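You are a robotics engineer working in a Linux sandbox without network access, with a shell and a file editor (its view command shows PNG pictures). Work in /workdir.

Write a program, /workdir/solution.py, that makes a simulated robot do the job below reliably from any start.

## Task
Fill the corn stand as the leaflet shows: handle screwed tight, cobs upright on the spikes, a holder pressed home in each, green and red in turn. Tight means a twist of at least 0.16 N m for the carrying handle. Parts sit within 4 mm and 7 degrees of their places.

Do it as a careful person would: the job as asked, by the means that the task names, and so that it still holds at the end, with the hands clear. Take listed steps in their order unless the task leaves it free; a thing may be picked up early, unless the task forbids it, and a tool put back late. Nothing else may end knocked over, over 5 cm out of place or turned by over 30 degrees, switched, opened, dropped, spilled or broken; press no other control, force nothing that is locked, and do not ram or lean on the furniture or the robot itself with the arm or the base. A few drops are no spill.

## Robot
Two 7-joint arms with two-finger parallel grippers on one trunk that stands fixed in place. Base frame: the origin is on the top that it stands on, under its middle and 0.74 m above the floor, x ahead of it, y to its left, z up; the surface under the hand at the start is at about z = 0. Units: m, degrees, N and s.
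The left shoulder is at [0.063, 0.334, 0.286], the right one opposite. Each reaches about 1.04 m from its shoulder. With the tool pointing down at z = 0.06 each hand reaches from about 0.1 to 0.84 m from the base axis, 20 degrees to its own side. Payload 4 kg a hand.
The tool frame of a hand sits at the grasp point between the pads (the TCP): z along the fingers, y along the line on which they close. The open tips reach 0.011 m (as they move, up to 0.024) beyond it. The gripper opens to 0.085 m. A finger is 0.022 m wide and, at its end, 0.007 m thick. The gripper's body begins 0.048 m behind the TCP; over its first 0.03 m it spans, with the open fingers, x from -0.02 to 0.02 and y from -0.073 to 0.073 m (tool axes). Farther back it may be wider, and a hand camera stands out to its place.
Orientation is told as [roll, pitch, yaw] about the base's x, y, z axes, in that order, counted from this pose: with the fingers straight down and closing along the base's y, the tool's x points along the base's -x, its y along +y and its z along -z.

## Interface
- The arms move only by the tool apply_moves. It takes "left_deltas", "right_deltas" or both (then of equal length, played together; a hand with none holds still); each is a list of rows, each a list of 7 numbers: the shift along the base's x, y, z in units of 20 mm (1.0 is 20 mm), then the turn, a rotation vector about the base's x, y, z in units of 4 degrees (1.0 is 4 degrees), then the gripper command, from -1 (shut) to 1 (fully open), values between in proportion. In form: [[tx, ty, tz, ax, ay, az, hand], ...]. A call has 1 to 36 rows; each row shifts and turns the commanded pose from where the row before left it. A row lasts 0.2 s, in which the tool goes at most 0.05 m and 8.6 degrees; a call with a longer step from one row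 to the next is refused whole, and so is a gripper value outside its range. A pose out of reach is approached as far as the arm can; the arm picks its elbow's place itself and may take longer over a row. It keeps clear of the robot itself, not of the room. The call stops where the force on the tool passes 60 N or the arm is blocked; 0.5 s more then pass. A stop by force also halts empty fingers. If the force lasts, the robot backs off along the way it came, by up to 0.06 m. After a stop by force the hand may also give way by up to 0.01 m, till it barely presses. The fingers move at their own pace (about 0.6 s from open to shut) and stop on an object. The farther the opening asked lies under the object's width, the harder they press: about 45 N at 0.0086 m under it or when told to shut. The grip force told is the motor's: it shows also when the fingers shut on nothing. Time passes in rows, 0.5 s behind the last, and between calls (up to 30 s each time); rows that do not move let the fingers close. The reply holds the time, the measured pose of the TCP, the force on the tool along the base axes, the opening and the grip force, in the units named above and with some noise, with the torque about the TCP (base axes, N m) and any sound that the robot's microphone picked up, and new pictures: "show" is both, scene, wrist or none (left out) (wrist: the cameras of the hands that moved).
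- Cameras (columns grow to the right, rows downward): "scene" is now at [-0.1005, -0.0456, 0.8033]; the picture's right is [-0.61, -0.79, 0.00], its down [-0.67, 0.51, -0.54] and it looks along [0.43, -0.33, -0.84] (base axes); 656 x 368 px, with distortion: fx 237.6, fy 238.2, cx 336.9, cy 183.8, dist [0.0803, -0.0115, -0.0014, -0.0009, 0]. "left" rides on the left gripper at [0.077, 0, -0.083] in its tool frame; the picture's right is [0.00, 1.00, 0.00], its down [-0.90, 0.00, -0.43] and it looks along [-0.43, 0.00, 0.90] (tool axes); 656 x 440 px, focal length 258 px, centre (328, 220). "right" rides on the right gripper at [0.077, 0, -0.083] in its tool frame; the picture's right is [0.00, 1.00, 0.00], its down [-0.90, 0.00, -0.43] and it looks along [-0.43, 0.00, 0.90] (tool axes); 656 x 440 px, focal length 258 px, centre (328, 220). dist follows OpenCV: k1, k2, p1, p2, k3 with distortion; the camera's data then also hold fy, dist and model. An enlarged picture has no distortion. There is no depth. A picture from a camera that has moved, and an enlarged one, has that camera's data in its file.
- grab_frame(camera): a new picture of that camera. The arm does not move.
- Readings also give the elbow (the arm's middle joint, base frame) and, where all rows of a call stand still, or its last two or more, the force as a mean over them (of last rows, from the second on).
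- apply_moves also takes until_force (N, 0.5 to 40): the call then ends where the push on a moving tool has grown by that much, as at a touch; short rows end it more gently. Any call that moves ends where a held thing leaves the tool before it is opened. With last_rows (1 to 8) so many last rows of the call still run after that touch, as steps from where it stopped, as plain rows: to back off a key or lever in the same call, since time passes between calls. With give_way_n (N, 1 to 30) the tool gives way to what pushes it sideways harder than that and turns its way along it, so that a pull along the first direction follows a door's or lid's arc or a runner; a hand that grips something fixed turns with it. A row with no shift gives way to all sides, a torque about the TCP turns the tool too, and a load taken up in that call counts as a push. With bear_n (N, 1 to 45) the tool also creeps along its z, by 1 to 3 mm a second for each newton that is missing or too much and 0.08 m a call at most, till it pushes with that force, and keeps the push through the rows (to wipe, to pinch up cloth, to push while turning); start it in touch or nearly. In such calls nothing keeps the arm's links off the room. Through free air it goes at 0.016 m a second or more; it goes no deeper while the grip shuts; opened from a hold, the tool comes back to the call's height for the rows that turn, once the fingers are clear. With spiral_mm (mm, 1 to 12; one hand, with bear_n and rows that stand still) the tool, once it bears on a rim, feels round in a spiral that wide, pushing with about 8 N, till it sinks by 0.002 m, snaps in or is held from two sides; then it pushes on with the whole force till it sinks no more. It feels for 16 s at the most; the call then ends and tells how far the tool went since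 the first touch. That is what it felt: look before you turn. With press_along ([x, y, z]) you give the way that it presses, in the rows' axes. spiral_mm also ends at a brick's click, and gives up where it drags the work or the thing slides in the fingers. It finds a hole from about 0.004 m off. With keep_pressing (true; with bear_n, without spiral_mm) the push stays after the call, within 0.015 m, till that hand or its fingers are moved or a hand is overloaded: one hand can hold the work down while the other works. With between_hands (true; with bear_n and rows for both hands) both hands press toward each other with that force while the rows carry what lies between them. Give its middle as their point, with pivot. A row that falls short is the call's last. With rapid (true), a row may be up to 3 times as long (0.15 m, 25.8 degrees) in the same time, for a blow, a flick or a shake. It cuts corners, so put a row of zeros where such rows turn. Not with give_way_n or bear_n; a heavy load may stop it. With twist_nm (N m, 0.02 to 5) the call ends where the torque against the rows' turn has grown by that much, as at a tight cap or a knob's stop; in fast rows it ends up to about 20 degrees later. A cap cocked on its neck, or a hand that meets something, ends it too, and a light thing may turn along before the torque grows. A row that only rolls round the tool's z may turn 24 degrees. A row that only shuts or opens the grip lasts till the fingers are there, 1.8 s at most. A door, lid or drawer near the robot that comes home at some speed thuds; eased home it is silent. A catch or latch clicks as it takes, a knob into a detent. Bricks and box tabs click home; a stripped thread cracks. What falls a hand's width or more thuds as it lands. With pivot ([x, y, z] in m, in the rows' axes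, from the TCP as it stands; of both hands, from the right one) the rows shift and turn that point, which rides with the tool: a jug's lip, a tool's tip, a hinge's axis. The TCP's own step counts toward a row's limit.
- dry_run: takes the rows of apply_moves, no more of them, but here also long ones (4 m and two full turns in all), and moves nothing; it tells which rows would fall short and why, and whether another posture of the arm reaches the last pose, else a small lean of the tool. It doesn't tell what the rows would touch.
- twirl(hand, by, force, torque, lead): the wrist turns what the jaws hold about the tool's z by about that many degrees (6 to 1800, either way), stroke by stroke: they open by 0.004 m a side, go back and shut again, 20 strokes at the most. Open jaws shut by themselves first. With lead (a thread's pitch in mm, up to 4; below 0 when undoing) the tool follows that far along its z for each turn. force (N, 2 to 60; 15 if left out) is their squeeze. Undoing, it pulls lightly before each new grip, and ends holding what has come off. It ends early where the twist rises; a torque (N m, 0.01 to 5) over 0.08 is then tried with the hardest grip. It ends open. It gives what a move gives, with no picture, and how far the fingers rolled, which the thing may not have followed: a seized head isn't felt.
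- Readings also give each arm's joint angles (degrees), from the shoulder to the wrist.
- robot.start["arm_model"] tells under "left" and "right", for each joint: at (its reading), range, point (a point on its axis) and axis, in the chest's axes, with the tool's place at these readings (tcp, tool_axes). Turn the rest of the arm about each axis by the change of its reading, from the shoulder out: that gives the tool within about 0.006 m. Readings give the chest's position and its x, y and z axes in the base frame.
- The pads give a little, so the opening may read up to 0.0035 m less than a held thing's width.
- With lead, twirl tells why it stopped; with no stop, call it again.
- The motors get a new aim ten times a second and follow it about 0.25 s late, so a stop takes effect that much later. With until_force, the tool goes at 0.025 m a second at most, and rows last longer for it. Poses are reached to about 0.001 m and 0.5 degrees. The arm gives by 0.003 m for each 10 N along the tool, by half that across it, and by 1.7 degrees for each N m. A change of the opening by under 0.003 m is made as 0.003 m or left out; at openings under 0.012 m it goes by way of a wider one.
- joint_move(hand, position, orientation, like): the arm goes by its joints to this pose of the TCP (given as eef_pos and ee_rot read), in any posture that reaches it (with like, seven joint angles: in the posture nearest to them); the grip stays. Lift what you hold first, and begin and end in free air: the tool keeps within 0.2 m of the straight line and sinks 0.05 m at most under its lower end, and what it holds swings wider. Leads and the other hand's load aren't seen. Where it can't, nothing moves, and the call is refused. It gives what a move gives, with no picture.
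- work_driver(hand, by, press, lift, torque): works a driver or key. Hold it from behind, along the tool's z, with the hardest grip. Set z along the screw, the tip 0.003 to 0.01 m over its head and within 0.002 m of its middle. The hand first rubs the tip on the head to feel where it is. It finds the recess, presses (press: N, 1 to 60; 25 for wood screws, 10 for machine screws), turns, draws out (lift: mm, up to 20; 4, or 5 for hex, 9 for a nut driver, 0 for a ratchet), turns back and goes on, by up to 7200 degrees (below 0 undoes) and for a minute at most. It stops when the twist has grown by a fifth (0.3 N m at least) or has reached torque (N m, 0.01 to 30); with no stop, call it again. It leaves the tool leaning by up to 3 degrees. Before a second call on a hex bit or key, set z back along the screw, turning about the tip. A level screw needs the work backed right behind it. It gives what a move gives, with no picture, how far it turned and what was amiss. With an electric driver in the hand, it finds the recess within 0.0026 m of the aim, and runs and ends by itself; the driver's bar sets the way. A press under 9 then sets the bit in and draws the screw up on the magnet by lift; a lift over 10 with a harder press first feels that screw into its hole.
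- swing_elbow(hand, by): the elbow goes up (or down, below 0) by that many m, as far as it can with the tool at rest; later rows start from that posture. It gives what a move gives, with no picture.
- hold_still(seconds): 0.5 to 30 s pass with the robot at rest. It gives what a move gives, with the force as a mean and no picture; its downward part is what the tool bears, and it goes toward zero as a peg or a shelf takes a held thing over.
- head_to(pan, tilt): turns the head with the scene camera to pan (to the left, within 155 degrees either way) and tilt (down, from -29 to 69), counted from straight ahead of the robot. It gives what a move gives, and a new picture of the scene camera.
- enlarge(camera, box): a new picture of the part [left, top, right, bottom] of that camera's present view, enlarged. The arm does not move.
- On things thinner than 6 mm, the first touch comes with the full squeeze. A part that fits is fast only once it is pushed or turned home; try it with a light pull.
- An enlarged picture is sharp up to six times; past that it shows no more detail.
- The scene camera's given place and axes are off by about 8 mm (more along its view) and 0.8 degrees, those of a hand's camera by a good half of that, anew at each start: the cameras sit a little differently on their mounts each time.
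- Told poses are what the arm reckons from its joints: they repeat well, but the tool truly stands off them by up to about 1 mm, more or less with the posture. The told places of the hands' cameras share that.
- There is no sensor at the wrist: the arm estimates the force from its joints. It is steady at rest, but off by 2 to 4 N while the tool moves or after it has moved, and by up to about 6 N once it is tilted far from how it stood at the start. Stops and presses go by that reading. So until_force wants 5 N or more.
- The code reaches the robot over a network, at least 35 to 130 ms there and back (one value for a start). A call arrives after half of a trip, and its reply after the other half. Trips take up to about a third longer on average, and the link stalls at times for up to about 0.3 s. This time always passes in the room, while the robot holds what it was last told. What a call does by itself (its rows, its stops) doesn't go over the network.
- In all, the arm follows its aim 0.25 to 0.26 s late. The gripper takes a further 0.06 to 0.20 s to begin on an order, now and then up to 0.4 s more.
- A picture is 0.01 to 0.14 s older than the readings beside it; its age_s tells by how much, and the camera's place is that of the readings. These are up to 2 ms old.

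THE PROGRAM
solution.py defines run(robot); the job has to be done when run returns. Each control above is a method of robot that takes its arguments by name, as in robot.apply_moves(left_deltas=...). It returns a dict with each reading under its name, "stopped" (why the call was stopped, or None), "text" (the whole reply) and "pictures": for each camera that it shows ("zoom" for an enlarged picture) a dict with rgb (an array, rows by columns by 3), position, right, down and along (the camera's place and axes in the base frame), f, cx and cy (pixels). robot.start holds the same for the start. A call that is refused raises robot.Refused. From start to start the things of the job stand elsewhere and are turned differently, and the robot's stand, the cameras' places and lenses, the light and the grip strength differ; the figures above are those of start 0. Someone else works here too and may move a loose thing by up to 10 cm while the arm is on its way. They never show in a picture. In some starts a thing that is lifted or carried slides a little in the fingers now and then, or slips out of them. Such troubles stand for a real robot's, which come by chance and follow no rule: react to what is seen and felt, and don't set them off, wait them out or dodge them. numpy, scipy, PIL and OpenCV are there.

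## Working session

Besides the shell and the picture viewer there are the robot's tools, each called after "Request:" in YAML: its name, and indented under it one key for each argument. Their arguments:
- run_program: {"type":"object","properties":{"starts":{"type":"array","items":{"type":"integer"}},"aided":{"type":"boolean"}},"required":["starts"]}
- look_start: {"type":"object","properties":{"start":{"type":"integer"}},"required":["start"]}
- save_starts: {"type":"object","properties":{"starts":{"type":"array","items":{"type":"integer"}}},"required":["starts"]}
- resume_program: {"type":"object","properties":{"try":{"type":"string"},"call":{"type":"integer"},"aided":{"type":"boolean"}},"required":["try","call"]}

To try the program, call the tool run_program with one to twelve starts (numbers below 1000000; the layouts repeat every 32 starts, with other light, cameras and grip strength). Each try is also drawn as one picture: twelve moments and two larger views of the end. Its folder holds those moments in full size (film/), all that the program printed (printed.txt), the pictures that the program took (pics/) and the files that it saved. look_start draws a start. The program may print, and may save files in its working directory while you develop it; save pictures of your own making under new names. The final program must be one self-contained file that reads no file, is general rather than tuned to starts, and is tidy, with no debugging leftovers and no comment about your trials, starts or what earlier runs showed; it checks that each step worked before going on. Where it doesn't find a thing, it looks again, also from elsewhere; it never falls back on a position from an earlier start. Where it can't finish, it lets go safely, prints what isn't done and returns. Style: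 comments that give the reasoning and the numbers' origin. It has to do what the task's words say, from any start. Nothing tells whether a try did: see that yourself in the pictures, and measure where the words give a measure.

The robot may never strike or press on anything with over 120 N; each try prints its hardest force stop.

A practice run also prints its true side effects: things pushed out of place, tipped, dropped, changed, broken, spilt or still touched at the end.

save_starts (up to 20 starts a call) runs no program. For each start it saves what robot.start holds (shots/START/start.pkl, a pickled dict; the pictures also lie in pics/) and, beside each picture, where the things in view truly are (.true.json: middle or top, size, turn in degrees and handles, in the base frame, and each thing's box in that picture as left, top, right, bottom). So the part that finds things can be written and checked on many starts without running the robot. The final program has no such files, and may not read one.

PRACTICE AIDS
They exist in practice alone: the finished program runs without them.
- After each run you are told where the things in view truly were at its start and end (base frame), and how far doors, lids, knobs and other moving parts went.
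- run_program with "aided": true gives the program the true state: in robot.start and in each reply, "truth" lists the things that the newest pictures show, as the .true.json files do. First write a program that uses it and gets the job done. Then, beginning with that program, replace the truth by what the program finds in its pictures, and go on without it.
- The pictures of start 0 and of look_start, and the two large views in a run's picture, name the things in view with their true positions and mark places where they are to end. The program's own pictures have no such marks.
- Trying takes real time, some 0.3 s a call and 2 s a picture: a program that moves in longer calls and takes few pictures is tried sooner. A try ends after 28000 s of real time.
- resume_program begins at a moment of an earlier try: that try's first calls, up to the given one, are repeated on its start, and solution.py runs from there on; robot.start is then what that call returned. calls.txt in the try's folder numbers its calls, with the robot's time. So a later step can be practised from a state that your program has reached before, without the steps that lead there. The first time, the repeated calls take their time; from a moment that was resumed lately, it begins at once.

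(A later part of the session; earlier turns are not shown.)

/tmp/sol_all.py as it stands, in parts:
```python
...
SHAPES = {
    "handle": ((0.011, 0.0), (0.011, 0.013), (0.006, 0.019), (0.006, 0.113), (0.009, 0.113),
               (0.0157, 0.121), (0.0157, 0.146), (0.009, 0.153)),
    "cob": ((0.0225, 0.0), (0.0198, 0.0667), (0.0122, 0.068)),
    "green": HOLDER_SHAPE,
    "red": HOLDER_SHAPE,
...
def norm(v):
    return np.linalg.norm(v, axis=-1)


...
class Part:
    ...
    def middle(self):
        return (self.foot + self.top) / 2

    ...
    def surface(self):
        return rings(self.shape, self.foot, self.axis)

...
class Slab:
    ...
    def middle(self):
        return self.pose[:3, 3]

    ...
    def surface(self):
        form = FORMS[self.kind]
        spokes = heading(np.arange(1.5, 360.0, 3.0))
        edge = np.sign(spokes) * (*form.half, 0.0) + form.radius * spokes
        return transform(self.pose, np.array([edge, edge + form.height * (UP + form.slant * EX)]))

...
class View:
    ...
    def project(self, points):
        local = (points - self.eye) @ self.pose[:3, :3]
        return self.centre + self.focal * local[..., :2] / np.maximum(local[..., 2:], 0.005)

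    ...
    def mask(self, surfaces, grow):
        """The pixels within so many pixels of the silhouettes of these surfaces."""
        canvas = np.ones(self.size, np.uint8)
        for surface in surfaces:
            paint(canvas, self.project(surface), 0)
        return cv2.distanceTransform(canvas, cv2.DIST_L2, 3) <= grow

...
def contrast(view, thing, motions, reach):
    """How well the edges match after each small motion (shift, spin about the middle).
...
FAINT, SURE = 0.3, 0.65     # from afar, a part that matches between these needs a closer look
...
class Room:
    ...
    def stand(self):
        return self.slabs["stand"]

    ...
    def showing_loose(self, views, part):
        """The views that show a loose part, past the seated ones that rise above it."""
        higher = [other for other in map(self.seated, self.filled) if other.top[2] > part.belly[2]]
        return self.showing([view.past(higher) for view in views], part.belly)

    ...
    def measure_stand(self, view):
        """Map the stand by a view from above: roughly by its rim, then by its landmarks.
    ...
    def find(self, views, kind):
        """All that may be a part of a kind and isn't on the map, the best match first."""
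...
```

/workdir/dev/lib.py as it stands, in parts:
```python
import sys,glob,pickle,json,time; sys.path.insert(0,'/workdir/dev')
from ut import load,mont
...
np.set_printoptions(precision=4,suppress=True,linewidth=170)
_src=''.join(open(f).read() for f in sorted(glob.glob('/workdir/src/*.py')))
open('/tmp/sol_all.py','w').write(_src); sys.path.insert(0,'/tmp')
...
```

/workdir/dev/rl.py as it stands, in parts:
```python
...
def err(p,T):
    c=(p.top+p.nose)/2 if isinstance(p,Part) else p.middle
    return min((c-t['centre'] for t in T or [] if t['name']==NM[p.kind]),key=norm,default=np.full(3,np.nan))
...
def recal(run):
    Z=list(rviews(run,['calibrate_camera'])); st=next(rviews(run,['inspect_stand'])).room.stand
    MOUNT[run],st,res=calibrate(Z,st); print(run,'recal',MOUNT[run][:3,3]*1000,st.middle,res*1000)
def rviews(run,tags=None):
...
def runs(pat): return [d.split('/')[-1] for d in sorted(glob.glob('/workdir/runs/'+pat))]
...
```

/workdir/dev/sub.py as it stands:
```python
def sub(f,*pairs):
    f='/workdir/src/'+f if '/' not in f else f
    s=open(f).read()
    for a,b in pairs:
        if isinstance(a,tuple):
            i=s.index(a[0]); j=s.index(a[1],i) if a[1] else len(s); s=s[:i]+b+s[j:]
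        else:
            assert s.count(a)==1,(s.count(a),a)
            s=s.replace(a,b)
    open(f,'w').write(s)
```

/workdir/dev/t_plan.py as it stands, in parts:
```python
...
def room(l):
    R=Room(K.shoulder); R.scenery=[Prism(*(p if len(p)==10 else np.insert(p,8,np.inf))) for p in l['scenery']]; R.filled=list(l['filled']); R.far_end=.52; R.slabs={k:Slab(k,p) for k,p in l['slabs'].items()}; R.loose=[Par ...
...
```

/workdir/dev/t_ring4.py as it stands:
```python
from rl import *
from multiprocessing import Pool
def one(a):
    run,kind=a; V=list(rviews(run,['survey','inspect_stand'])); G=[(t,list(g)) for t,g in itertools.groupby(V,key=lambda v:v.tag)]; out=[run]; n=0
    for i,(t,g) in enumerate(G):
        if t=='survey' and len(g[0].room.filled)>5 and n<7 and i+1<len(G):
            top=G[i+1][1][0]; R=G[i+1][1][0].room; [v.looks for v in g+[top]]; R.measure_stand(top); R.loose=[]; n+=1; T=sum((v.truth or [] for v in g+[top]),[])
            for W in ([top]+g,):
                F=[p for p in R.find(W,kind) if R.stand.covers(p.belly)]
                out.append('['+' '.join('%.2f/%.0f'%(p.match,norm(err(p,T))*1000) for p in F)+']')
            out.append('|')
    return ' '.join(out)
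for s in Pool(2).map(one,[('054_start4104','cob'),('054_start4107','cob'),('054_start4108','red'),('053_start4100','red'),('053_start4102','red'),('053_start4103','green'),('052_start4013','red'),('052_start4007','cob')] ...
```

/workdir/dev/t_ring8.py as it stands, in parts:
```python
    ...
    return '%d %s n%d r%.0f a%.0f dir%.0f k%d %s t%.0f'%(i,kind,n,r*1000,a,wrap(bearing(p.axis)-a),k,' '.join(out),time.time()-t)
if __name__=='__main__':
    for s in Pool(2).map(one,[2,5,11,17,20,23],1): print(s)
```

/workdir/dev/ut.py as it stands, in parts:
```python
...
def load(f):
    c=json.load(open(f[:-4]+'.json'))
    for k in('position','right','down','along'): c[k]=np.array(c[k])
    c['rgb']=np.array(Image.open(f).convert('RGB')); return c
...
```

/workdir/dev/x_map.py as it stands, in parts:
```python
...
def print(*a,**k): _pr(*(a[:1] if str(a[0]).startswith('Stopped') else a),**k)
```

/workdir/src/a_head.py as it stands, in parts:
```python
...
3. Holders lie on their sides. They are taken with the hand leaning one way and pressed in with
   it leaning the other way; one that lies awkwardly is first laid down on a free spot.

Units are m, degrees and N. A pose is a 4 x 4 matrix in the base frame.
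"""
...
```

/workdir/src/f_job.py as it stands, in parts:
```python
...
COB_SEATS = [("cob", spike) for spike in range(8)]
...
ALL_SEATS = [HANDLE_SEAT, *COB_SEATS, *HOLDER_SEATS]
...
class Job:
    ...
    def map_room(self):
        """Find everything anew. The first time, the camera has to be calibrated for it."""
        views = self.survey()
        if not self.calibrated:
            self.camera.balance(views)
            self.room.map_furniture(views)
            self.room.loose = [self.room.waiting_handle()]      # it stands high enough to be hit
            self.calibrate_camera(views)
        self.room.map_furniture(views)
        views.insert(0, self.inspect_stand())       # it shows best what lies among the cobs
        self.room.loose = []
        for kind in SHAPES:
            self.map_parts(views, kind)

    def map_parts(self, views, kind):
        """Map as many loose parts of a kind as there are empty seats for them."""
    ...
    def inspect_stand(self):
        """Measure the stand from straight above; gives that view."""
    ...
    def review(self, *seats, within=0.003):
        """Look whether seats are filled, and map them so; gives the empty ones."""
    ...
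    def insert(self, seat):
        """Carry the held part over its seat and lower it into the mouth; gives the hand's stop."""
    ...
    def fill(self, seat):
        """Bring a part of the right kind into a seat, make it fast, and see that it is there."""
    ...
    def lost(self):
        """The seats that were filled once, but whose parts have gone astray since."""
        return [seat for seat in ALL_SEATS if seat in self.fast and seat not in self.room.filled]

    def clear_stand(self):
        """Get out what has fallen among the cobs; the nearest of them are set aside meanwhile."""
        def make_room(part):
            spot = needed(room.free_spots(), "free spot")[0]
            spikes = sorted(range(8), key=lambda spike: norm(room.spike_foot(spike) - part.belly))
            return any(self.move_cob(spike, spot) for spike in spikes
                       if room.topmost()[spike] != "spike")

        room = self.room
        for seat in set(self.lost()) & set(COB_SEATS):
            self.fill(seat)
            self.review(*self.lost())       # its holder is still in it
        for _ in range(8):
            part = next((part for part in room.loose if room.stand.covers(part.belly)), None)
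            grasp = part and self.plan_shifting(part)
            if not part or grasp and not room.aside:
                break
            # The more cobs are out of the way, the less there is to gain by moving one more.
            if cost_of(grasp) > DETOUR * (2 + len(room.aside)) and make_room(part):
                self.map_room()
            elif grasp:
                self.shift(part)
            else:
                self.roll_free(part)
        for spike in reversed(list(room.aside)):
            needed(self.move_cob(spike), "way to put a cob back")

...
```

Request:
run_program:
  starts: [4104,4107,4108,4115]
  aided: true

```text
start 4104: the program ran to its end; ended at 1698 s after 746 calls; force stops 0; side effects: none; picture: runs/056_start4104/film.png
truly, at the start (base frame, m): corn stand middle [0.26, -0.37, 0.02], turned -90.0 degrees; corn cob middle [0.16, -0.063, 0.038], turned -89.0 degrees; corn cob middle [0.161, -0.131, 0.038], turned -49.0 degrees; corn cob middle [0.161, -0.199, 0.038], turned -9.0 degrees; corn cob middle [0.242, -0.063, 0.038], turned 31.0 degrees; corn cob middle [0.243, -0.199, 0.038], turned 71.0 degrees; corn cob middle [0.324, -0.062, 0.038], turned 111.0 degrees; corn cob middle [0.325, -0.13, 0.038], turned 151.0 degrees; corn cob middle [0.325, -0.198, 0.038], turned -169.0 degrees; carrying handle middle [0.32, -0.61, 0.101], turned 90.0 degrees; green corn holder middle [0.06, -0.705, 0.01], turned -168.0 degrees; green corn holder middle [0.414, -0.414, 0.01], turned 154.0 degrees; red corn holder middle [0.354, -0.741, 0.01], turned -35.0 degrees; red corn holder middle [0.04, -0.601, 0.01], turned 163.0 degrees; red corn holder middle [0.406, -0.563, 0.01], turned -65.0 degrees; red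 corn holder middle [0.304, -0.494, 0.01], turned 147.0 degrees
truly, at the end (base frame, m): corn stand middle [0.257, -0.366, 0.02], turned -91.0 degrees; corn cob middle [0.092, -0.821, 0.034], turned -134.0 degrees; corn cob middle [0.243, -0.332, 0.042], turned -43.0 degrees; corn cob middle [0.161, -0.199, 0.038], turned -9.0 degrees; corn cob middle [0.429, -0.652, 0.034], turned -54.0 degrees; corn cob middle [0.141, -0.749, 0.034], turned -3.0 degrees; corn cob middle [0.202, -0.31, 0.042], turned -104.0 degrees; corn cob middle [0.428, -0.076, 0.034], turned -173.0 degrees; corn cob middle [0.357, -0.844, 0.034], turned -25.0 degrees; carrying handle middle [0.257, -0.366, 0.093], turned 67.0 degrees; green corn holder middle [0.06, -0.705, 0.01], turned -168.0 degrees; green corn holder middle [0.205, -0.588, 0.033], turned 90.0 degrees; green corn holder middle [0.414, -0.414, 0.01], turned 154.0 degrees; green corn holder middle [0.088, -0.541, 0.01], turned -134.0 degrees; red corn holder middle [0.354, -0.741, 0.01], turned -35.0 degrees; red corn holder middle [0.04, -0.601, 0.01], turned 163.0 degrees
Trouble: the cob part slipped out of the fingers
inject ('cob', 0)
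Trouble: the cob part slipped out of the fingers
mv 3 2 False; mv 2 2 False; mv 4 2 False; mv 1 2 True; mv 3 2 False; mv 2 2 True; mv 3 2 False; mv 4 2 False; mv 5 2 True; mv 3 2 False; mv 4 2 True; mv 3 2 False; Trouble: the cob part slipped out of the fingers
mv 3 2 False; mv 6 2 True; mv 3 2 False; Trouble: found no grasp
mv 3 2 False; Trouble: found no grasp
mv 3 2 False; Trouble: found no grasp
mv 3 2 False; Trouble: found no grasp
mv 3 2 False; Trouble: found no grasp
mv 3 2 False; Trouble: found no grasp
mv 3 2 False; Trouble: found no grasp
mv 3 2 False; Trouble: found no grasp
Stopped, as a step has failed ten times. Not done: cob part on spike 1, cob part on spike 2, cob part on spike 3, cob part on spike 5, cob part on spike 6, cob part on spike 7, cob part on spike 8, green part on spike 1, red part on spike 2, green part on spike 3, red part on spike 4, green part on spike 5, red part on spike 6, green part on spike 7, red part on spike 8
t 1698 cpu 234 pics 228

start 4107: the program ran to its end; ended at 1601 s after 719 calls; force stops 0; side effects: none; picture: runs/056_start4107/film.png
truly, at the start (base frame, m): corn stand middle [0.31, -0.57, 0.02], turned -90.0 degrees; corn cob middle [0.245, -0.243, 0.038], turned -88.0 degrees; corn cob middle [0.248, -0.311, 0.038], turned -48.0 degrees; corn cob middle [0.25, -0.379, 0.038], turned -8.0 degrees; corn cob middle [0.327, -0.241, 0.038], turned 32.0 degrees; corn cob middle [0.332, -0.377, 0.038], turned 72.0 degrees; corn cob middle [0.409, -0.238, 0.038], turned 112.0 degrees; corn cob middle [0.411, -0.306, 0.038], turned 152.0 degrees; corn cob middle [0.414, -0.374, 0.038], turned -168.0 degrees; carrying handle middle [0.38, -0.817, 0.101], turned 89.0 degrees; green corn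 holder middle [0.469, -0.546, 0.01], turned -123.0 degrees; green corn holder middle [0.211, -0.735, 0.01], turned -165.0 degrees; green corn holder middle [0.143, -0.574, 0.01], turned -107.0 degrees; green corn holder middle [0.473, -0.885, 0.01], turned -76.0 degrees; red corn holder middle [0.463, -0.667, 0.01], turned 56.0 degrees; red corn holder middle [0.162, -0.663, 0.01], turned -47.0 degrees
truly, at the end (base frame, m): corn stand middle [0.31, -0.57, 0.02], turned -90.0 degrees; corn cob middle [0.31, -0.648, 0.042], turned -163.0 degrees; corn cob middle [0.255, -0.514, 0.042], turned 114.0 degrees; corn cob middle [0.365, -0.514, 0.042], turned 27.0 degrees; corn cob middle [0.404, -0.356, 0.025], turned 129.0 degrees; corn cob middle [0.255, -0.624, 0.042], turned 76.0 degrees; corn cob middle [0.388, -0.569, 0.042], turned 178.0 degrees; corn cob middle [0.231, -0.57, 0.042], turned 40.0 degrees; corn cob middle [0.31, -0.491, 0.042], turned -173.0 degrees; carrying handle middle [0.31, -0.57, 0.093], turned 151.0 degrees; green corn holder middle [0.469, -0.546, 0.01], turned -123.0 degrees; green corn holder middle [0.229, -0.738, 0.01], turned -16.0 degrees; green corn holder middle [0.085, -0.717, 0.01], turned -116.0 degrees; green corn holder middle [0.473, -0.885, 0.01], turned -76.0 degrees; red corn holder middle [0.463, -0.667, 0.01], turned 56.0 degrees; red corn holder middle [0.162, -0.663, 0.01], turned -47.0 degrees
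Trouble: the cob part slipped out of the fingers
Trouble: the fingers shut on nothing
inject ('cob', 0)
Trouble: the cob part slipped out of the fingers
mv 4 2 True; mv 5 2 True; Trouble: the cob part slipped out of the fingers
Trouble: found no grasp
Trouble: found no grasp
Trouble: found no grasp
Trouble: found no grasp
mv 5 1 True; mv 4 1 True; Stopped, as test over. Not done: the last check
t 1601 cpu 289 pics 190

start 4108: the program ran to its end; ended at 1871 s after 793 calls; force stops 0; side effects: none; picture: runs/056_start4108/film.png
truly, at the start (base frame, m): corn stand middle [0.282, -0.373, 0.02], turned -90.0 degrees; corn cob middle [0.276, -0.06, 0.038], turned -88.0 degrees; corn cob middle [0.278, -0.128, 0.038], turned -48.0 degrees; corn cob middle [0.28, -0.196, 0.038], turned -8.0 degrees; corn cob middle [0.358, -0.057, 0.038], turned 32.0 degrees; corn cob middle [0.362, -0.193, 0.038], turned 72.0 degrees; corn cob middle [0.44, -0.055, 0.038], turned 112.0 degrees; corn cob middle [0.442, -0.123, 0.038], turned 152.0 degrees; corn cob middle [0.444, -0.191, 0.038], turned -168.0 degrees; carrying handle middle [0.37, -0.61, 0.101], turned 90.0 degrees; green corn holder middle [0.325, -0.754, 0.01], turned 5.0 degrees; green corn holder middle [0.152, -0.738, 0.01], turned 152.0 degrees; green corn holder middle [0.455, -0.545, 0.01], turned 129.0 degrees; green corn holder middle [0.489, -0.714, 0.01], turned -45.0 degrees; red corn holder middle [0.442, -0.413, 0.01], turned 171.0 degrees; red corn holder middle [0.451, -0.629, 0.01], turned -164.0 degrees
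truly, at the end (base frame, m): corn stand middle [0.282, -0.373, 0.02], turned -90.0 degrees; corn cob middle [0.203, -0.373, 0.042], turned 64.0 degrees; corn cob middle [0.36, -0.373, 0.042], turned -143.0 degrees; corn cob middle [0.338, -0.427, 0.042], turned -117.0 degrees; corn cob middle [0.336, -0.317, 0.042], turned 32.0 degrees; corn cob middle [0.226, -0.318, 0.042], turned 173.0 degrees; corn cob middle [0.281, -0.295, 0.042], turned 37.0 degrees; corn cob middle [0.282, -0.45, 0.042], turned 146.0 degrees; corn cob middle [0.227, -0.428, 0.042], turned 16.0 degrees; carrying handle middle [0.282, -0.373, 0.093], turned 104.0 degrees; green corn holder middle [0.281, -0.295, 0.085], turned 119.0 degrees; green corn holder middle [0.203, -0.373, 0.085], turned 78.0 degrees; green corn holder middle [0.282, -0.45, 0.085], turned -19.0 degrees; green corn holder middle [0.36, -0.373, 0.085], turned -79.0 degrees; red corn holder middle [0.128, -0.518, 0.01], turned -168.0 degrees; red corn holder middle [0.338, -0.427, 0.085], turned -107.0 degrees
Trouble: the red part slipped out of the fingers
inject ('green', 4)
Trouble: the green part slipped out of the fingers
mv 5 2 True; mv 6 2 True; mv 4 2 True; mv 4 1 True; mv 6 1 True; mv 5 1 True; Stopped, as test over. Not done: the last check
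t 1871 cpu 231 pics 147

start 4115: the program ran to its end; ended at 2205 s after 943 calls; force stops 0; side effects: none; picture: runs/056_start4115/film.png
truly, at the start (base frame, m): corn stand middle [0.31, -0.37, 0.02], turned -90.0 degrees; corn cob middle [0.202, -0.044, 0.038], turned -88.0 degrees; corn cob middle [0.204, -0.112, 0.038], turned -48.0 degrees; corn cob middle [0.206, -0.18, 0.038], turned -8.0 degrees; corn cob middle [0.284, -0.042, 0.038], turned 32.0 degrees; corn cob middle [0.288, -0.178, 0.038], turned 72.0 degrees; corn cob middle [0.366, -0.04, 0.038], turned 112.0 degrees; corn cob middle [0.368, -0.108, 0.038], turned 152.0 degrees; corn cob middle [0.369, -0.176, 0.038], turned -168.0 degrees; carrying handle middle [0.37, -0.61, 0.101], turned 90.0 degrees; green corn holder middle [0.141, -0.735, 0.01], turned -10.0 degrees; green corn holder middle [0.477, -0.697, 0.01], turned -37.0 degrees; red corn holder middle [0.444, -0.55, 0.01], turned -34.0 degrees; red corn holder middle [0.097, -0.575, 0.01], turned -171.0 degrees; red corn holder middle [0.389, -0.479, 0.01], turned -6.0 degrees; red corn holder middle [0.278, -0.756, 0.01], turned -68.0 degrees
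truly, at the end (base frame, m): corn stand middle [0.31, -0.37, 0.02], turned -90.0 degrees; corn cob middle [0.31, -0.448, 0.042], turned 176.0 degrees; corn cob middle [0.388, -0.37, 0.042], turned -144.0 degrees; corn cob middle [0.365, -0.425, 0.042], turned -9.0 degrees; corn cob middle [0.067, -0.755, 0.034], turned -67.0 degrees; corn cob middle [0.365, -0.314, 0.042], turned 72.0 degrees; corn cob middle [0.254, -0.425, 0.042], turned 131.0 degrees; corn cob middle [0.231, -0.369, 0.042], turned -54.0 degrees; corn cob middle [0.31, -0.291, 0.042], turned -143.0 degrees; carrying handle middle [0.31, -0.37, 0.093], turned 153.0 degrees; green corn holder middle [0.31, -0.448, 0.085], turned -81.0 degrees; green corn holder middle [0.31, -0.291, 0.085], turned 80.0 degrees; green corn holder middle [0.273, -0.339, 0.018], turned 140.0 degrees; green corn holder middle [0.388, -0.37, 0.085], turned -76.0 degrees; red corn holder middle [0.067, -0.755, 0.077], turned 68.0 degrees; red corn holder middle [0.097, -0.575, 0.01], turned -171.0 degrees
inject ('green', 4)
Trouble: the green part slipped out of the fingers
inject compound
Trouble: the cob part slipped out of the fingers
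Trouble: found no grasp
Trouble: found no cob part
Trouble: found no cob part
Trouble: found no grasp
Trouble: found no cob part
Trouble: found no cob part
Trouble: found no grasp
Trouble: found no grasp
Stopped, as a step has failed ten times. Not done: cob part on spike 4, red part on spike 4, green part on spike 5, red part on spike 6
t 2205 cpu 300 pics 276
```

```bash
cd /workdir; for s in 4104 4107 4115; do echo "== $s"; awk '/>move_cob/{f=1} f' runs/056_start$s/log.txt | grep  "examine \|Trouble\|  cob(\|look_again\|pick ->\|>shift" | grep -v "PIC\|fit " | cut -c1-165 | head -26; done
```

```text
== 4104
   841       cob([ 242.6 -331.6    8. ] [0. 0. 1.] m0.80)
   841       cob([ 158.6 -200.5    4. ] [0. 0. 1.] m0.71)
   922  examine cob([ 242.7 -332.1    8. ] [0. 0. 1.] m0.63) -> cob([ 243.  -332.3    8. ] [0. 0. 1.] m0.73)
   922       cob([ 159.  -200.6    4. ] [0. 0. 1.] m0.72)
   922       cob([ 243.  -332.3    8. ] [0. 0. 1.] m0.73)
   994  examine cob([ 242.7 -332.6    8. ] [0. 0. 1.] m0.63) -> cob([ 243.3 -331.1    9.8] [-0.007 -0.015  1.   ] m0.78)
   994       cob([ 159.6 -200.4    4. ] [0. 0. 1.] m0.69)
   994       cob([ 243.3 -331.1    9.8] [-0.007 -0.015  1.   ] m0.78)
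  1093  examine cob([ 242.6 -332.9    8. ] [0. 0. 1.] m0.62) -> cob([ 243.  -332.6    8. ] [0. 0. 1.] m0.74)
  1093       cob([ 158.8 -200.8    4. ] [0. 0. 1.] m0.72)
  1093       cob([ 243.  -332.6    8. ] [0. 0. 1.] m0.74)
  1116  !rise Trouble('the cob part slipped out of the fingers')
  1116 !move_cob Trouble('the cob part slipped out of the fingers')
  1161  examine cob([ 242.8 -332.3    8. ] [0. 0. 1.] m0.45) -> cob([ 242.8 -332.3    8. ] [0. 0. 1.] m0.75)
  1180  examine cob([ 160.5 -200.1    4. ] [0. 0. 1.] m0.36) -> cob([ 161.5 -200.2    5.8] [0. 0. 1.] m0.80)
  1180       cob([ 242.8 -332.3    8. ] [0. 0. 1.] m0.75)
  1180       cob([ 161.5 -200.2    5.8] [0. 0. 1.] m0.80)
  1261  examine cob([ 158.6 -202.4    4. ] [0. 0. 1.] m0.50) -> cob([ 161.2 -200.4    5.5] [0. 0. 1.] m0.81)
  1261       cob([ 242.4 -332.5    8. ] [0. 0. 1.] m0.65)
  1261       cob([ 161.2 -200.4    5.5] [0. 0. 1.] m0.81)
  1261 !roll_free Trouble('found no grasp')
  1312  examine cob([ 242.3 -332.6    8. ] [0. 0. 1.] m0.57) -> cob([ 242.3 -331.4   11. ] [ 0.    -0.007  1.   ] m0.78)
  1312       cob([ 159.7 -200.     4. ] [0. 0. 1.] m0.73)
  1312       cob([ 242.3 -331.4   11. ] [ 0.    -0.007  1.   ] m0.78)
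  1312 !roll_free Trouble('found no grasp')
  1364  examine cob([ 242.7 -332.1    8. ] [0. 0. 1.] m0.52) -> cob([ 242.9 -331.    10.4] [-0.007 -0.015  1.   ] m0.79)
== 4107
   853  examine cob([ 278.4 -538.3   30.5] [-0.207 -0.978 -0.035] m0.56) -> cob([ 280.2 -539.6   30.5] [-0.227 -0.973 -0.035] m0.62)
   853       cob([ 376.5 -375.3   26.5] [ 0.78   0.625 -0.035] m0.84)
   853       cob([ 280.2 -539.6   30.5] [-0.227 -0.973 -0.035] m0.62)
   932  examine cob([ 279.4 -538.6   30.5] [-0.243 -0.969 -0.035] m0.64) -> cob([ 280.6 -538.7   30.5] [-0.255 -0.966 -0.035] m0.64)
   932       cob([ 377.  -375.6   26.5] [ 0.783  0.621 -0.035] m0.84)
   932       cob([ 280.6 -538.7   30.5] [-0.255 -0.966 -0.035] m0.64)
   972   !lower Trouble('the cob part slipped out of the fingers')
   972  !put_down Trouble('the cob part slipped out of the fingers')
   972 !move_cob Trouble('the cob part slipped out of the fingers')
  1021  examine cob([ 263.6 -603.6   30.5] [ 0.199  0.979 -0.035] m0.62) -> cob([ 279.9 -538.5   30.5] [-0.235 -0.971 -0.035] m0.64)
  1035  examine cob([ 376.  -376.1   26.5] [ 0.783  0.621 -0.035] m0.59) -> cob([ 377.  -376.5   26.5] [ 0.773  0.634 -0.035] m0.62)
  1035       cob([  91.3 -819.     0. ] [0. 0. 1.] m0.75)
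  1035       cob([ 279.9 -538.5   30.5] [-0.235 -0.971 -0.035] m0.64)
  1035       cob([ 377.  -376.5   26.5] [ 0.773  0.634 -0.035] m0.62)
  1035   !pick Trouble('found no grasp')
  1035  !fetch Trouble('found no grasp')
  1035 !fill Trouble('found no grasp')
  1096  examine cob([ 265.4 -603.7   30.5] [ 0.155  0.987 -0.035] m0.64) -> cob([ 280.4 -539.2   33.9] [-0.236 -0.971 -0.028] m0.67)
  1096       cob([  91.  -819.3    0. ] [0. 0. 1.] m0.81)
  1096       cob([ 377.2 -374.9   26.5] [ 0.772  0.634 -0.035] m0.66)
  1096       cob([ 280.4 -539.2   33.9] [-0.236 -0.971 -0.028] m0.67)
  1096   !pick Trouble('found no grasp')
  1096  !fetch Trouble('found no grasp')
  1096 !fill Trouble('found no grasp')
  1149  examine cob([ 278.7 -539.5   30.5] [-0.207 -0.978 -0.035] m0.63) -> cob([ 281.  -539.7   33. ] [-0.241 -0.97  -0.028] m0.62)
  1149       cob([  91.  -819.7    0. ] [0. 0. 1.] m0.80)
== 4115
  1158 !move_cob Trouble('the cob part slipped out of the fingers')
  1203  examine cob([ 275.8 -451.2    8. ] [0. 0. 1.] m0.47) -> cob([ 329.7 -448.5   30.5] [-0.999 -0.017 -0.035] m0.18)
  1221  examine cob([  62.3 -710.6   22.5] [ 0.11  -0.993 -0.035] m0.35) -> cob([  66.3 -755.2    0. ] [0. 0. 1.] m0.38)
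  1238  examine green([ 266.4 -344.    18.8] [ 0.681  0.722 -0.122] m0.58) -> green([ 266.8 -344.5   21.2] [ 0.655  0.751 -0.09 ] m0.69)
  1252  examine red([400.9  74.5  10.8] [-0.758 -0.641 -0.122] m0.45) -> red([401.5  84.9  10.8] [-0.397 -0.91  -0.122] m0.19)
  1270  examine red([  40.  -749.2   10.8] [-0.939  0.321 -0.122] m0.34) -> red([  60.9 -742.2   10.8] [-0.992  0.041 -0.122] m0.05)
  1287  examine red([298.8  92.9  10.8] [ 0.855 -0.503 -0.122] m0.33) -> red([333.1  66.2  10.8] [-0.549  0.827 -0.122] m0.18)
  1287       cob([  66.3 -755.2    0. ] [0. 0. 1.] m0.38)
  1287   !pick Trouble('found no grasp')
  1287  !fetch Trouble('found no grasp')
  1287 !fill Trouble('found no grasp')
  1344  examine cob([  68.7 -756.     0. ] [0. 0. 1.] m0.49) -> cob([  66.5 -755.2    0. ] [0. 0. 1.] m0.29)
  1358  examine green([ 266.1 -344.    18.8] [ 0.663  0.738 -0.122] m0.53) -> green([ 265.6 -344.9   18.8] [ 0.663  0.738 -0.122] m0.57)
  1372  examine red([356.3  66.9  10.8] [ 0.932 -0.341 -0.122] m0.47) -> red([392.7  53.6  10.8] [-0.954  0.274 -0.122] m0.18)
  1384  examine red([287.2  64.2  10.8] [ 0.966 -0.227 -0.122] m0.46) -> red([328.5  57.2  10.8] [-0.993  0.008 -0.122] m0.20)
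  1384  !fetch Trouble('found no cob part')
  1384 !fill Trouble('found no cob part')
  1434  examine cob([  84.1 -757.    22.5] [-0.998  0.049 -0.035] m0.50) -> cob([  66.4 -755.5    0. ] [0. 0. 1.] m0.38)
  1445  examine cob([ 276.3 -451.6    8. ] [0. 0. 1.] m0.31) -> cob([ 321.9 -453.5   30.5] [-0.935  0.352 -0.035] m0.18)
  1463  examine green([ 268.1 -345.8   18.8] [ 0.609  0.784 -0.122] m0.61) -> green([ 266.2 -344.7   24.2] [ 0.666  0.738 -0.106] m0.66)
  1474  examine red([357.7  64.5  10.8] [ 0.958 -0.261 -0.122] m0.46) -> red([401.7  85.1  10.8] [-0.399 -0.909 -0.122] m0.20)
  1484  examine red([312.1  49.6  10.8] [ 0.451  0.884 -0.122] m0.41) -> red([307.6  97.8  10.8] [ 0.661 -0.74  -0.122] m0.18)
  1502  examine red([  45.5 -757.2   10.8] [-0.991 -0.049 -0.122] m0.31) -> red([  39.3 -722.2   10.8] [ 0.439 -0.89  -0.122] m0.10)
  1502  !fetch Trouble('found no cob part')
  1502 !fill Trouble('found no cob part')
  1568  examine cob([  67.3 -755.7    0. ] [0. 0. 1.] m0.50) -> cob([  66.3 -754.8    0. ] [0. 0. 1.] m0.38)
```

```bash
cd /workdir/dev && python - <<'E'
from sub import sub
sub('f_job.py',
("""        for seat in set(self.lost()) & set(COB_SEATS):
            self.fill(seat)
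            self.review(*self.lost())       # its holder is still in it
        for _ in range(8):
""","""        for _ in range(8):
"""),
("""        for spike in reversed(list(room.aside)):
""","""        for seat in set(self.lost()) & set(COB_SEATS):
            self.fill(seat)
            self.review(*self.lost())       # its holder is still in it
        for spike in reversed(list(room.aside)):
"""))
E
sed -i "s#glob.glob('/workdir/src/\*.py')#glob.glob(os.environ.get('SRC','/workdir/src')+'/*.py')#; s/^import sys,glob,pickle,json,time;/import os,sys,glob,pickle,json,time;/" lib.py
cat > t_reg.py <<'E'
from rl import *
from multiprocessing import Pool
NEW=hasattr(View,'past')
def one(run):
    V=list(rviews(run,['survey','inspect_stand'])); G=[(t,list(g)) for t,g in itertools.groupby(V,key=lambda v:v.tag)]; out=[]; n=0
    for i,(t,g) in enumerate(G):
        if t=='survey' and i+1<len(G) and n<4:
            top=G[i+1][1][0]; R=top.room; [v.looks for v in g+[top]]; R.measure_stand(top); R.loose=[]; n+=1; T=sum((v.truth or [] for v in g+[top]),[])
            for kind in ('cob','green','red'):
                if all(s in R.filled for s in ALL_SEATS if s[0]==kind): continue
                for p in R.find([top]*NEW+g,kind): out.append((run,i,kind,p.middle,p.match,norm(err(p,T))*1000,p.axis))
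    return out
if __name__=='__main__':
    pickle.dump(sum(Pool(2).map(one,runs('051_*')+runs('052_*')+['056_start4104'],1),[]),open(sys.argv[1],'wb'))
E
(SRC=/workdir/dev/src_bak_f python t_reg.py /tmp/old.pkl; python t_reg.py /tmp/new.pkl) > /tmp/reg.txt 2>&1; cat /tmp/reg.txt
```

```text
(no output)
```

```bash
cd /workdir/dev && cat > t_reg2.py <<'E'
import pickle,numpy as np
O,N=[pickle.load(open(f'/tmp/{n}.pkl','rb')) for n in ('old','new')]
for nm,D in (('old',O),('new',N)):
    for k in ('cob','green','red'):
        t=np.array([(d[4],d[5]) for d in D if d[2]==k and d[5]<20]); g=np.array([d[4] for d in D if d[2]==k and not d[5]<20])
        print(nm,k,'true',len(t),'match',np.percentile(t[:,0],[0,5,50]).round(2),'<SURE',(t[:,0]<.65).sum(),'err',np.percentile(t[:,1],[50,95,100]).round(1),'other',len(g),np.sort(g)[-6:].round(2))
for a,b,s in ((O,N,'only old'),(N,O,'only new')):
    for d in a:
        m=[e for e in b if e[:3]==d[:3] and np.linalg.norm(e[3]-d[3])<.02]
        if not m and (d[5]<20 or d[4]>.4): print(s,d[0][-4:],d[1:3],(d[3]*1000).round(),round(d[4],2),round(d[5]) if d[5]==d[5] else None)
        if m and s=='only old' and d[4]-m[0][4]>.1: print('drop',d[0][-4:],d[1:3],(d[3]*1000).round(),round(d[4],2),round(m[0][4],2))
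E
python t_reg2.py
```

```text
old cob true 256 match [0.4  0.55 0.77] <SURE 52 err [ 1.3  3.3 19.5] other 8 [0.33 0.33 0.34 0.34 0.35 0.37]
old green true 185 match [0.59 0.69 0.77] <SURE 3 err [1.6 3.4 3.9] other 0 []
old red true 156 match [0.52 0.7  0.79] <SURE 5 err [ 1.6  4.  15.5] other 148 [0.81 0.81 0.81 0.82 0.82 0.82]
new cob true 256 match [0.45 0.55 0.76] <SURE 56 err [1.2 2.9 4.6] other 9 [0.34 0.34 0.35 0.37 0.41 0.46]
new green true 185 match [0.5  0.68 0.77] <SURE 4 err [1.4 3.3 3.9] other 0 []
new red true 156 match [0.52 0.63 0.78] <SURE 11 err [ 1.5  3.9 13.1] other 148 [0.81 0.81 0.81 0.82 0.82 0.82]
drop 3033 (0, 'red') [ 425. -770.    9.] 0.77 0.61
drop 3034 (0, 'red') [  60. -497.    9.] 0.79 0.59
drop 3039 (4, 'cob') [ 223. -182.   34.] 0.57 0.47
drop 4010 (0, 'red') [ 415. -640.    9.] 0.8 0.62
drop 4013 (0, 'red') [ 484. -714.    9.] 0.79 0.65
drop 4013 (2, 'red') [ 484. -714.    9.] 0.81 0.65
drop 4013 (4, 'red') [ 484. -714.    9.] 0.81 0.65
drop 4018 (6, 'cob') [ 474. -528.   21.] 0.78 0.58
drop 4018 (6, 'cob') [ 241. -194.   38.] 0.71 0.54
drop 4022 (2, 'green') [ 159. -473.    9.] 0.79 0.59
drop 4022 (6, 'cob') [ 329. -184.   38.] 0.88 0.67
drop 4022 (6, 'cob') [ 247. -190.   38.] 0.76 0.57
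drop 4104 (2, 'cob') [ 159. -201.   38.] 0.73 0.54
only new 3039 (4, 'cob') [ 214. -460.   42.] 0.41 34
only new 4007 (6, 'cob') [ 293. -457.   34.] 0.46 40
```

```bash
cd /workdir/dev && cat > t_reg3.py <<'E'
from rl import *
for run,i,kind,xy in (('051_start3033',0,'red',(425,-770)),('051_start3034',0,'red',(60,-497)),('051_start3039',4,'cob',(223,-182)),('052_start4018',6,'cob',(474,-528)),('052_start4022',6,'cob',(329,-184)),('052_start4022',2,'green',(159,-473)),('056_start4104',2,'cob',(159,-201))):
    V=list(rviews(run,['survey','inspect_stand'])); G=[(t,list(g)) for t,g in itertools.groupby(V,key=lambda v:v.tag)]
    g=G[i][1]; top=G[i+1][1][0]; R=top.room; [v.looks for v in g+[top]]; R.measure_stand(top); R.loose=[]
    p=min(R.find([top]+g,kind),key=lambda p:norm(p.middle[:2]*1000-xy))
    print(run,round(p.match,2),top.project(p.middle).round(),top.size,[(int(bool(R.showing_loose([v],p))),round(float(contrast(v,p,np.zeros((1,6)),.0005)[0]),2)) for v in [top]+g])
E
python t_reg3.py
```

```text
051_start3033 0.61 [536. 440.] (440, 656) [(0, 0.0), (1, 0.71), (1, 0.8), (1, 0.79), (1, 0.76), (0, 0.0), (0, 0.0)]
051_start3034 0.59 [ -2. 417.] (440, 656) [(0, 0.0), (1, 0.8), (1, 0.81), (0, 0.0), (1, 0.76), (0, 0.0), (0, 0.0)]
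051_start3039 0.47 [ 10. 121.] (440, 656) [(1, 0.05), (1, 0.65), (1, 0.86), (1, 0.45), (0, 0.0), (1, 0.33), (0, 0.0)]
052_start4018 0.58 [683. 142.] (440, 656) [(0, 0.0), (0, 0.0), (0, 0.24), (1, 0.79), (1, 0.8), (1, 0.75), (0, 0.0)]
052_start4022 0.67 [46. 37.] (440, 656) [(1, 0.78), (1, 0.81), (1, 0.82), (0, 0.27), (0, 0.0), (0, 0.0), (0, 0.0)]
052_start4022 0.59 [465. 447.] (440, 656) [(0, 0.0), (0, 0.0), (0, 0.0), (1, 0.74), (0, 0.57), (1, 0.82), (0, 0.77)]
056_start4104 0.54 [ 19. 241.] (440, 656) [(1, 0.26), (1, 0.66), (0, 0.13), (1, 0.71), (0, 0.0), (0, 0.08), (0, 0.0)]
```

```bash
cd /workdir/dev && python - <<'E'
from sub import sub
sub('f_job.py',
("""        views.insert(0, self.inspect_stand())       # it shows best what lies among the cobs
        self.room.loose = []
        for kind in SHAPES:
            self.map_parts(views, kind)
""","""        # The view from above shows best what lies on the stand, but cuts off what lies round it.
        above = self.inspect_stand()
        above.veil[~above.mask([self.room.stand.surface()], 0)] = np.nan
        self.room.loose = []
        for kind in SHAPES:
            self.map_parts([above, *views], kind)
"""))
E
sed -i 's/R.measure_stand(top); R.loose=\[\]/R.measure_stand(top); top.veil[~top.mask([R.stand.surface()],0)]=np.nan; R.loose=[]/' t_reg.py t_ring4.py
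python t_reg.py /tmp/new.pkl; python t_reg2.py; python t_ring4.py
```

```text
old cob true 256 match [0.4  0.55 0.77] <SURE 52 err [ 1.3  3.3 19.5] other 8 [0.33 0.33 0.34 0.34 0.35 0.37]
old green true 185 match [0.59 0.69 0.77] <SURE 3 err [1.6 3.4 3.9] other 0 []
old red true 156 match [0.52 0.7  0.79] <SURE 5 err [ 1.6  4.  15.5] other 148 [0.81 0.81 0.81 0.82 0.82 0.82]
new cob true 256 match [0.45 0.57 0.77] <SURE 50 err [1.3 3.  5.2] other 9 [0.34 0.34 0.35 0.37 0.46 0.48]
new green true 185 match [0.59 0.69 0.77] <SURE 3 err [1.6 3.4 3.9] other 0 []
new red true 156 match [0.52 0.7  0.79] <SURE 5 err [1.6 4.  7.3] other 148 [0.81 0.81 0.81 0.82 0.82 0.82]
only new 3039 (4, 'cob') [ 214. -460.   42.] 0.48 34
only new 4007 (6, 'cob') [ 293. -457.   34.] 0.46 40
054_start4104 [0.61/0] |
054_start4107 [0.43/24 0.32/37] | [0.42/24] | [0.75/2] | [0.58/2] | [0.64/2 0.31/32] | [0.41/27 0.34/26] | [0.76/2] |
054_start4108 [0.56/3] | [0.55/3] | [0.54/3] | [0.65/14] | [] | [0.56/2] | [0.63/5] |
053_start4100 [0.74/1] | [0.72/1] |
053_start4102 [0.71/1] | [0.68/2] | [0.67/2] |
053_start4103 [0.66/1] | [0.62/1] | [0.61/1] | [0.62/1] |
052_start4013 [0.72/219] | [0.73/114] | [0.61/2] | [0.73/1] | [0.63/2] | [0.71/106] | [0.66/107] |
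052_start4007 [0.75/1 0.34/37 0.32/34] | [0.66/1 0.43/34] | [0.74/1 0.32/32] | [0.68/1] | [0.71/1 0.32/37] | [0.66/1] | [0.78/1] |
```

```bash
cd /workdir/dev && python - <<'E'
from sub import sub
sub('a_head.py',
("""   it leaning the other way; one that lies awkwardly is first laid down on a free spot.
""","""   it leaning the other way; one that lies awkwardly is first laid down on a free spot.
4. A part that has fallen among the cobs is got out by setting the nearest ones aside for a while.
"""))
E
cd .. && sed -n 110,230p src/b_arm.py; cat src/[a-f]_*.py > solution.py; awk 'length>100' solution.py; python -m pyflakes solution.py 2>&1 | head; python - <<'E'
import ast,re,collections
s=open('/workdir/solution.py').read(); t=ast.parse(s)
names=[n.name for n in ast.walk(t) if isinstance(n,(ast.FunctionDef,ast.ClassDef))]+[x.id for n in t.body if isinstance(n,ast.Assign) for x in ast.walk(n.targets[0]) if isinstance(x,ast.Name)]+[a.asname or a.name for n in t.body if isinstance(n,(ast.Import,ast.ImportFrom)) for a in n.names]
print([n for n in set(names) if len(re.findall(r'\b'+n+r'\b',s))<2], len(s.splitlines()))
E
```

```text
        return np.degrees([np.arctan2(way[1], way[0]) - np.arctan2(link[1], out),
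                           np.arctan2(out, way[2]) - inner, 0.0, bend - np.arctan2(*link[::2])])

    def placing(self, point, q):
        """The posture that has the TCP at a point, and the wrist's joints as they are in q."""
        link = self.fore * UP + self.hand * turn(UP, -q[4]) @ turn(EY, q[5]) @ UP
        return np.append(self.reaching(point, link), q[4:])

    def glide(self, start, goal):
        """Postures between two others, so close that the TCP keeps within 1 cm of a line."""
        first, *_, last = self.track(start, goal)
        count = int(max(np.abs(goal - start).max() / 30, norm(last - first) / 0.1)) + 2
        return list(map(self.placing, np.linspace(first, last, count),
                        np.linspace(start, goal, count)))[1:-1]

    def postures(self, pose):
        """The joint angles that reach a pose: at most two, with the wrist bent either way."""
        pan, lift, _, bend = self.reaching(pose[:3, 3] - self.hand * pose[:3, 2], self.fore * UP)
        rest = (turn(UP, pan) @ turn(EY, lift + bend)).T @ pose[:3, :3]
        roll, pitch = -bearing(rest[:, 2]), angle_between(rest[:, 2], UP)
        spin = bearing(rest[2])
        both = wrap(np.array([[pan, lift, 0.0, bend, roll, pitch, spin],
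                              [pan, lift, 0.0, bend, roll + 180, -pitch, spin + 180]]))
        return [q for q in both if self.spare(q) >= 0]

    def spare(self, q):
        """By how many degrees the nearest joint keeps off its limit."""
        return np.minimum(q - self.low, self.high - q).min()

    @staticmethod
    def freedom(q):
        """Degrees from the postures in which the arm can't turn the tool every way, and may jerk.

        A straight wrist loses one turn. Swinging the elbow makes up for it, unless the upper arm
        stands straight up or the forearm is rolled by a right angle.
        """
        return np.hypot(q[..., 5], q[..., 1] * np.cos(np.radians(q[..., 4])))

    def continued(self, q, pose):
        """The posture in which a short straight move from q to the pose ends, or None."""
        for other in self.postures(pose):
            if np.abs(other - q).max() < 50:
                return other
        return None


class Arm:
    """Motion commands for one hand. It keeps the commanded pose, since rows add to that."""

    def __init__(self, robot, side):
        self.robot, self.side = robot, side
        self.reading = robot.start
        self.aim = self.pose
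        self.jaws = self.opening
        self.snapped = False    # whether a push fit was heard to go home

    @property
    def pose(self):
        angles = Rotation.from_euler("xyz", self.reading[self.side + "_ee_rot"], degrees=True)
        return make_pose(angles.as_matrix() @ TOOL_DOWN, self.reading[self.side + "_eef_pos"])

    @property
    def joints(self):
        return np.array(self.reading[self.side + "_joint angles"])

    @property
    def opening(self):
        return self.reading[self.side + "_opening"]

    @property
    def force(self):
        return np.array(self.reading[self.side + "_ft_force"])

    def rows(self, shift, spin, count, **options):
        """Play equal rows that make up a shift and a turn; gives why they stopped, if they did."""
        grip = np.clip(2 * self.jaws / FULLY_OPEN - 1, -1, 1)
        row = [float(v) for v in (*(shift / count / 0.02), *(spin / count / 4), grip)]
        self.reading = self.robot.apply_moves(**{self.side + "_deltas": [row] * count}, **options)
        self.snapped |= "snap" in self.reading["text"]
        return self.reading["stopped"]

    def line(self, goal, step=0.03, **options):
        """Go straight to a pose, by step a row; gives why the arm stopped short, if it did."""
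        shift, spin = difference(self.aim, goal)
        count = int(np.clip(np.ceil(max(norm(shift) / step, norm(spin) / 8.0)), 1, 36))
        stopped = self.rows(shift, spin, count, **options)
        if not stopped:
            self.aim = goal
        elif "row's line" in stopped:
            way = unit(shift)
            self.aim = shifted(goal, way * (difference(goal, self.pose)[0] @ way))
        else:
            self.aim = self.pose
        return stopped

    def grip(self, opening):
        self.jaws = opening
        self.rows(STILL, STILL, 1)

    def swing(self, goal, posture):
        """Go to a pose by the joints; gives why the arm stopped short, if it did."""
        # A hair's turn keeps a level tool off the pole of the roll, pitch, yaw angles.
        angles = Rotation.from_matrix(goal[:3, :3] @ turn(EY, 1e-3) @ TOOL_DOWN)
        self.reading = self.robot.joint_move(
            hand=self.side, position=goal[:3, 3].tolist(),
            orientation=angles.as_euler("xyz", degrees=True).tolist(), like=posture.tolist())
        self.aim = self.pose if self.reading["stopped"] else goal
        return self.reading["stopped"]


python3.13: No module named pyflakes
['run'] 2226
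```

```bash
cd /workdir && cp solution.py dev/solution_057.py && rm -rf dev/src_bak_g && cp -r src dev/src_bak_g
```

```text
(no output)
```

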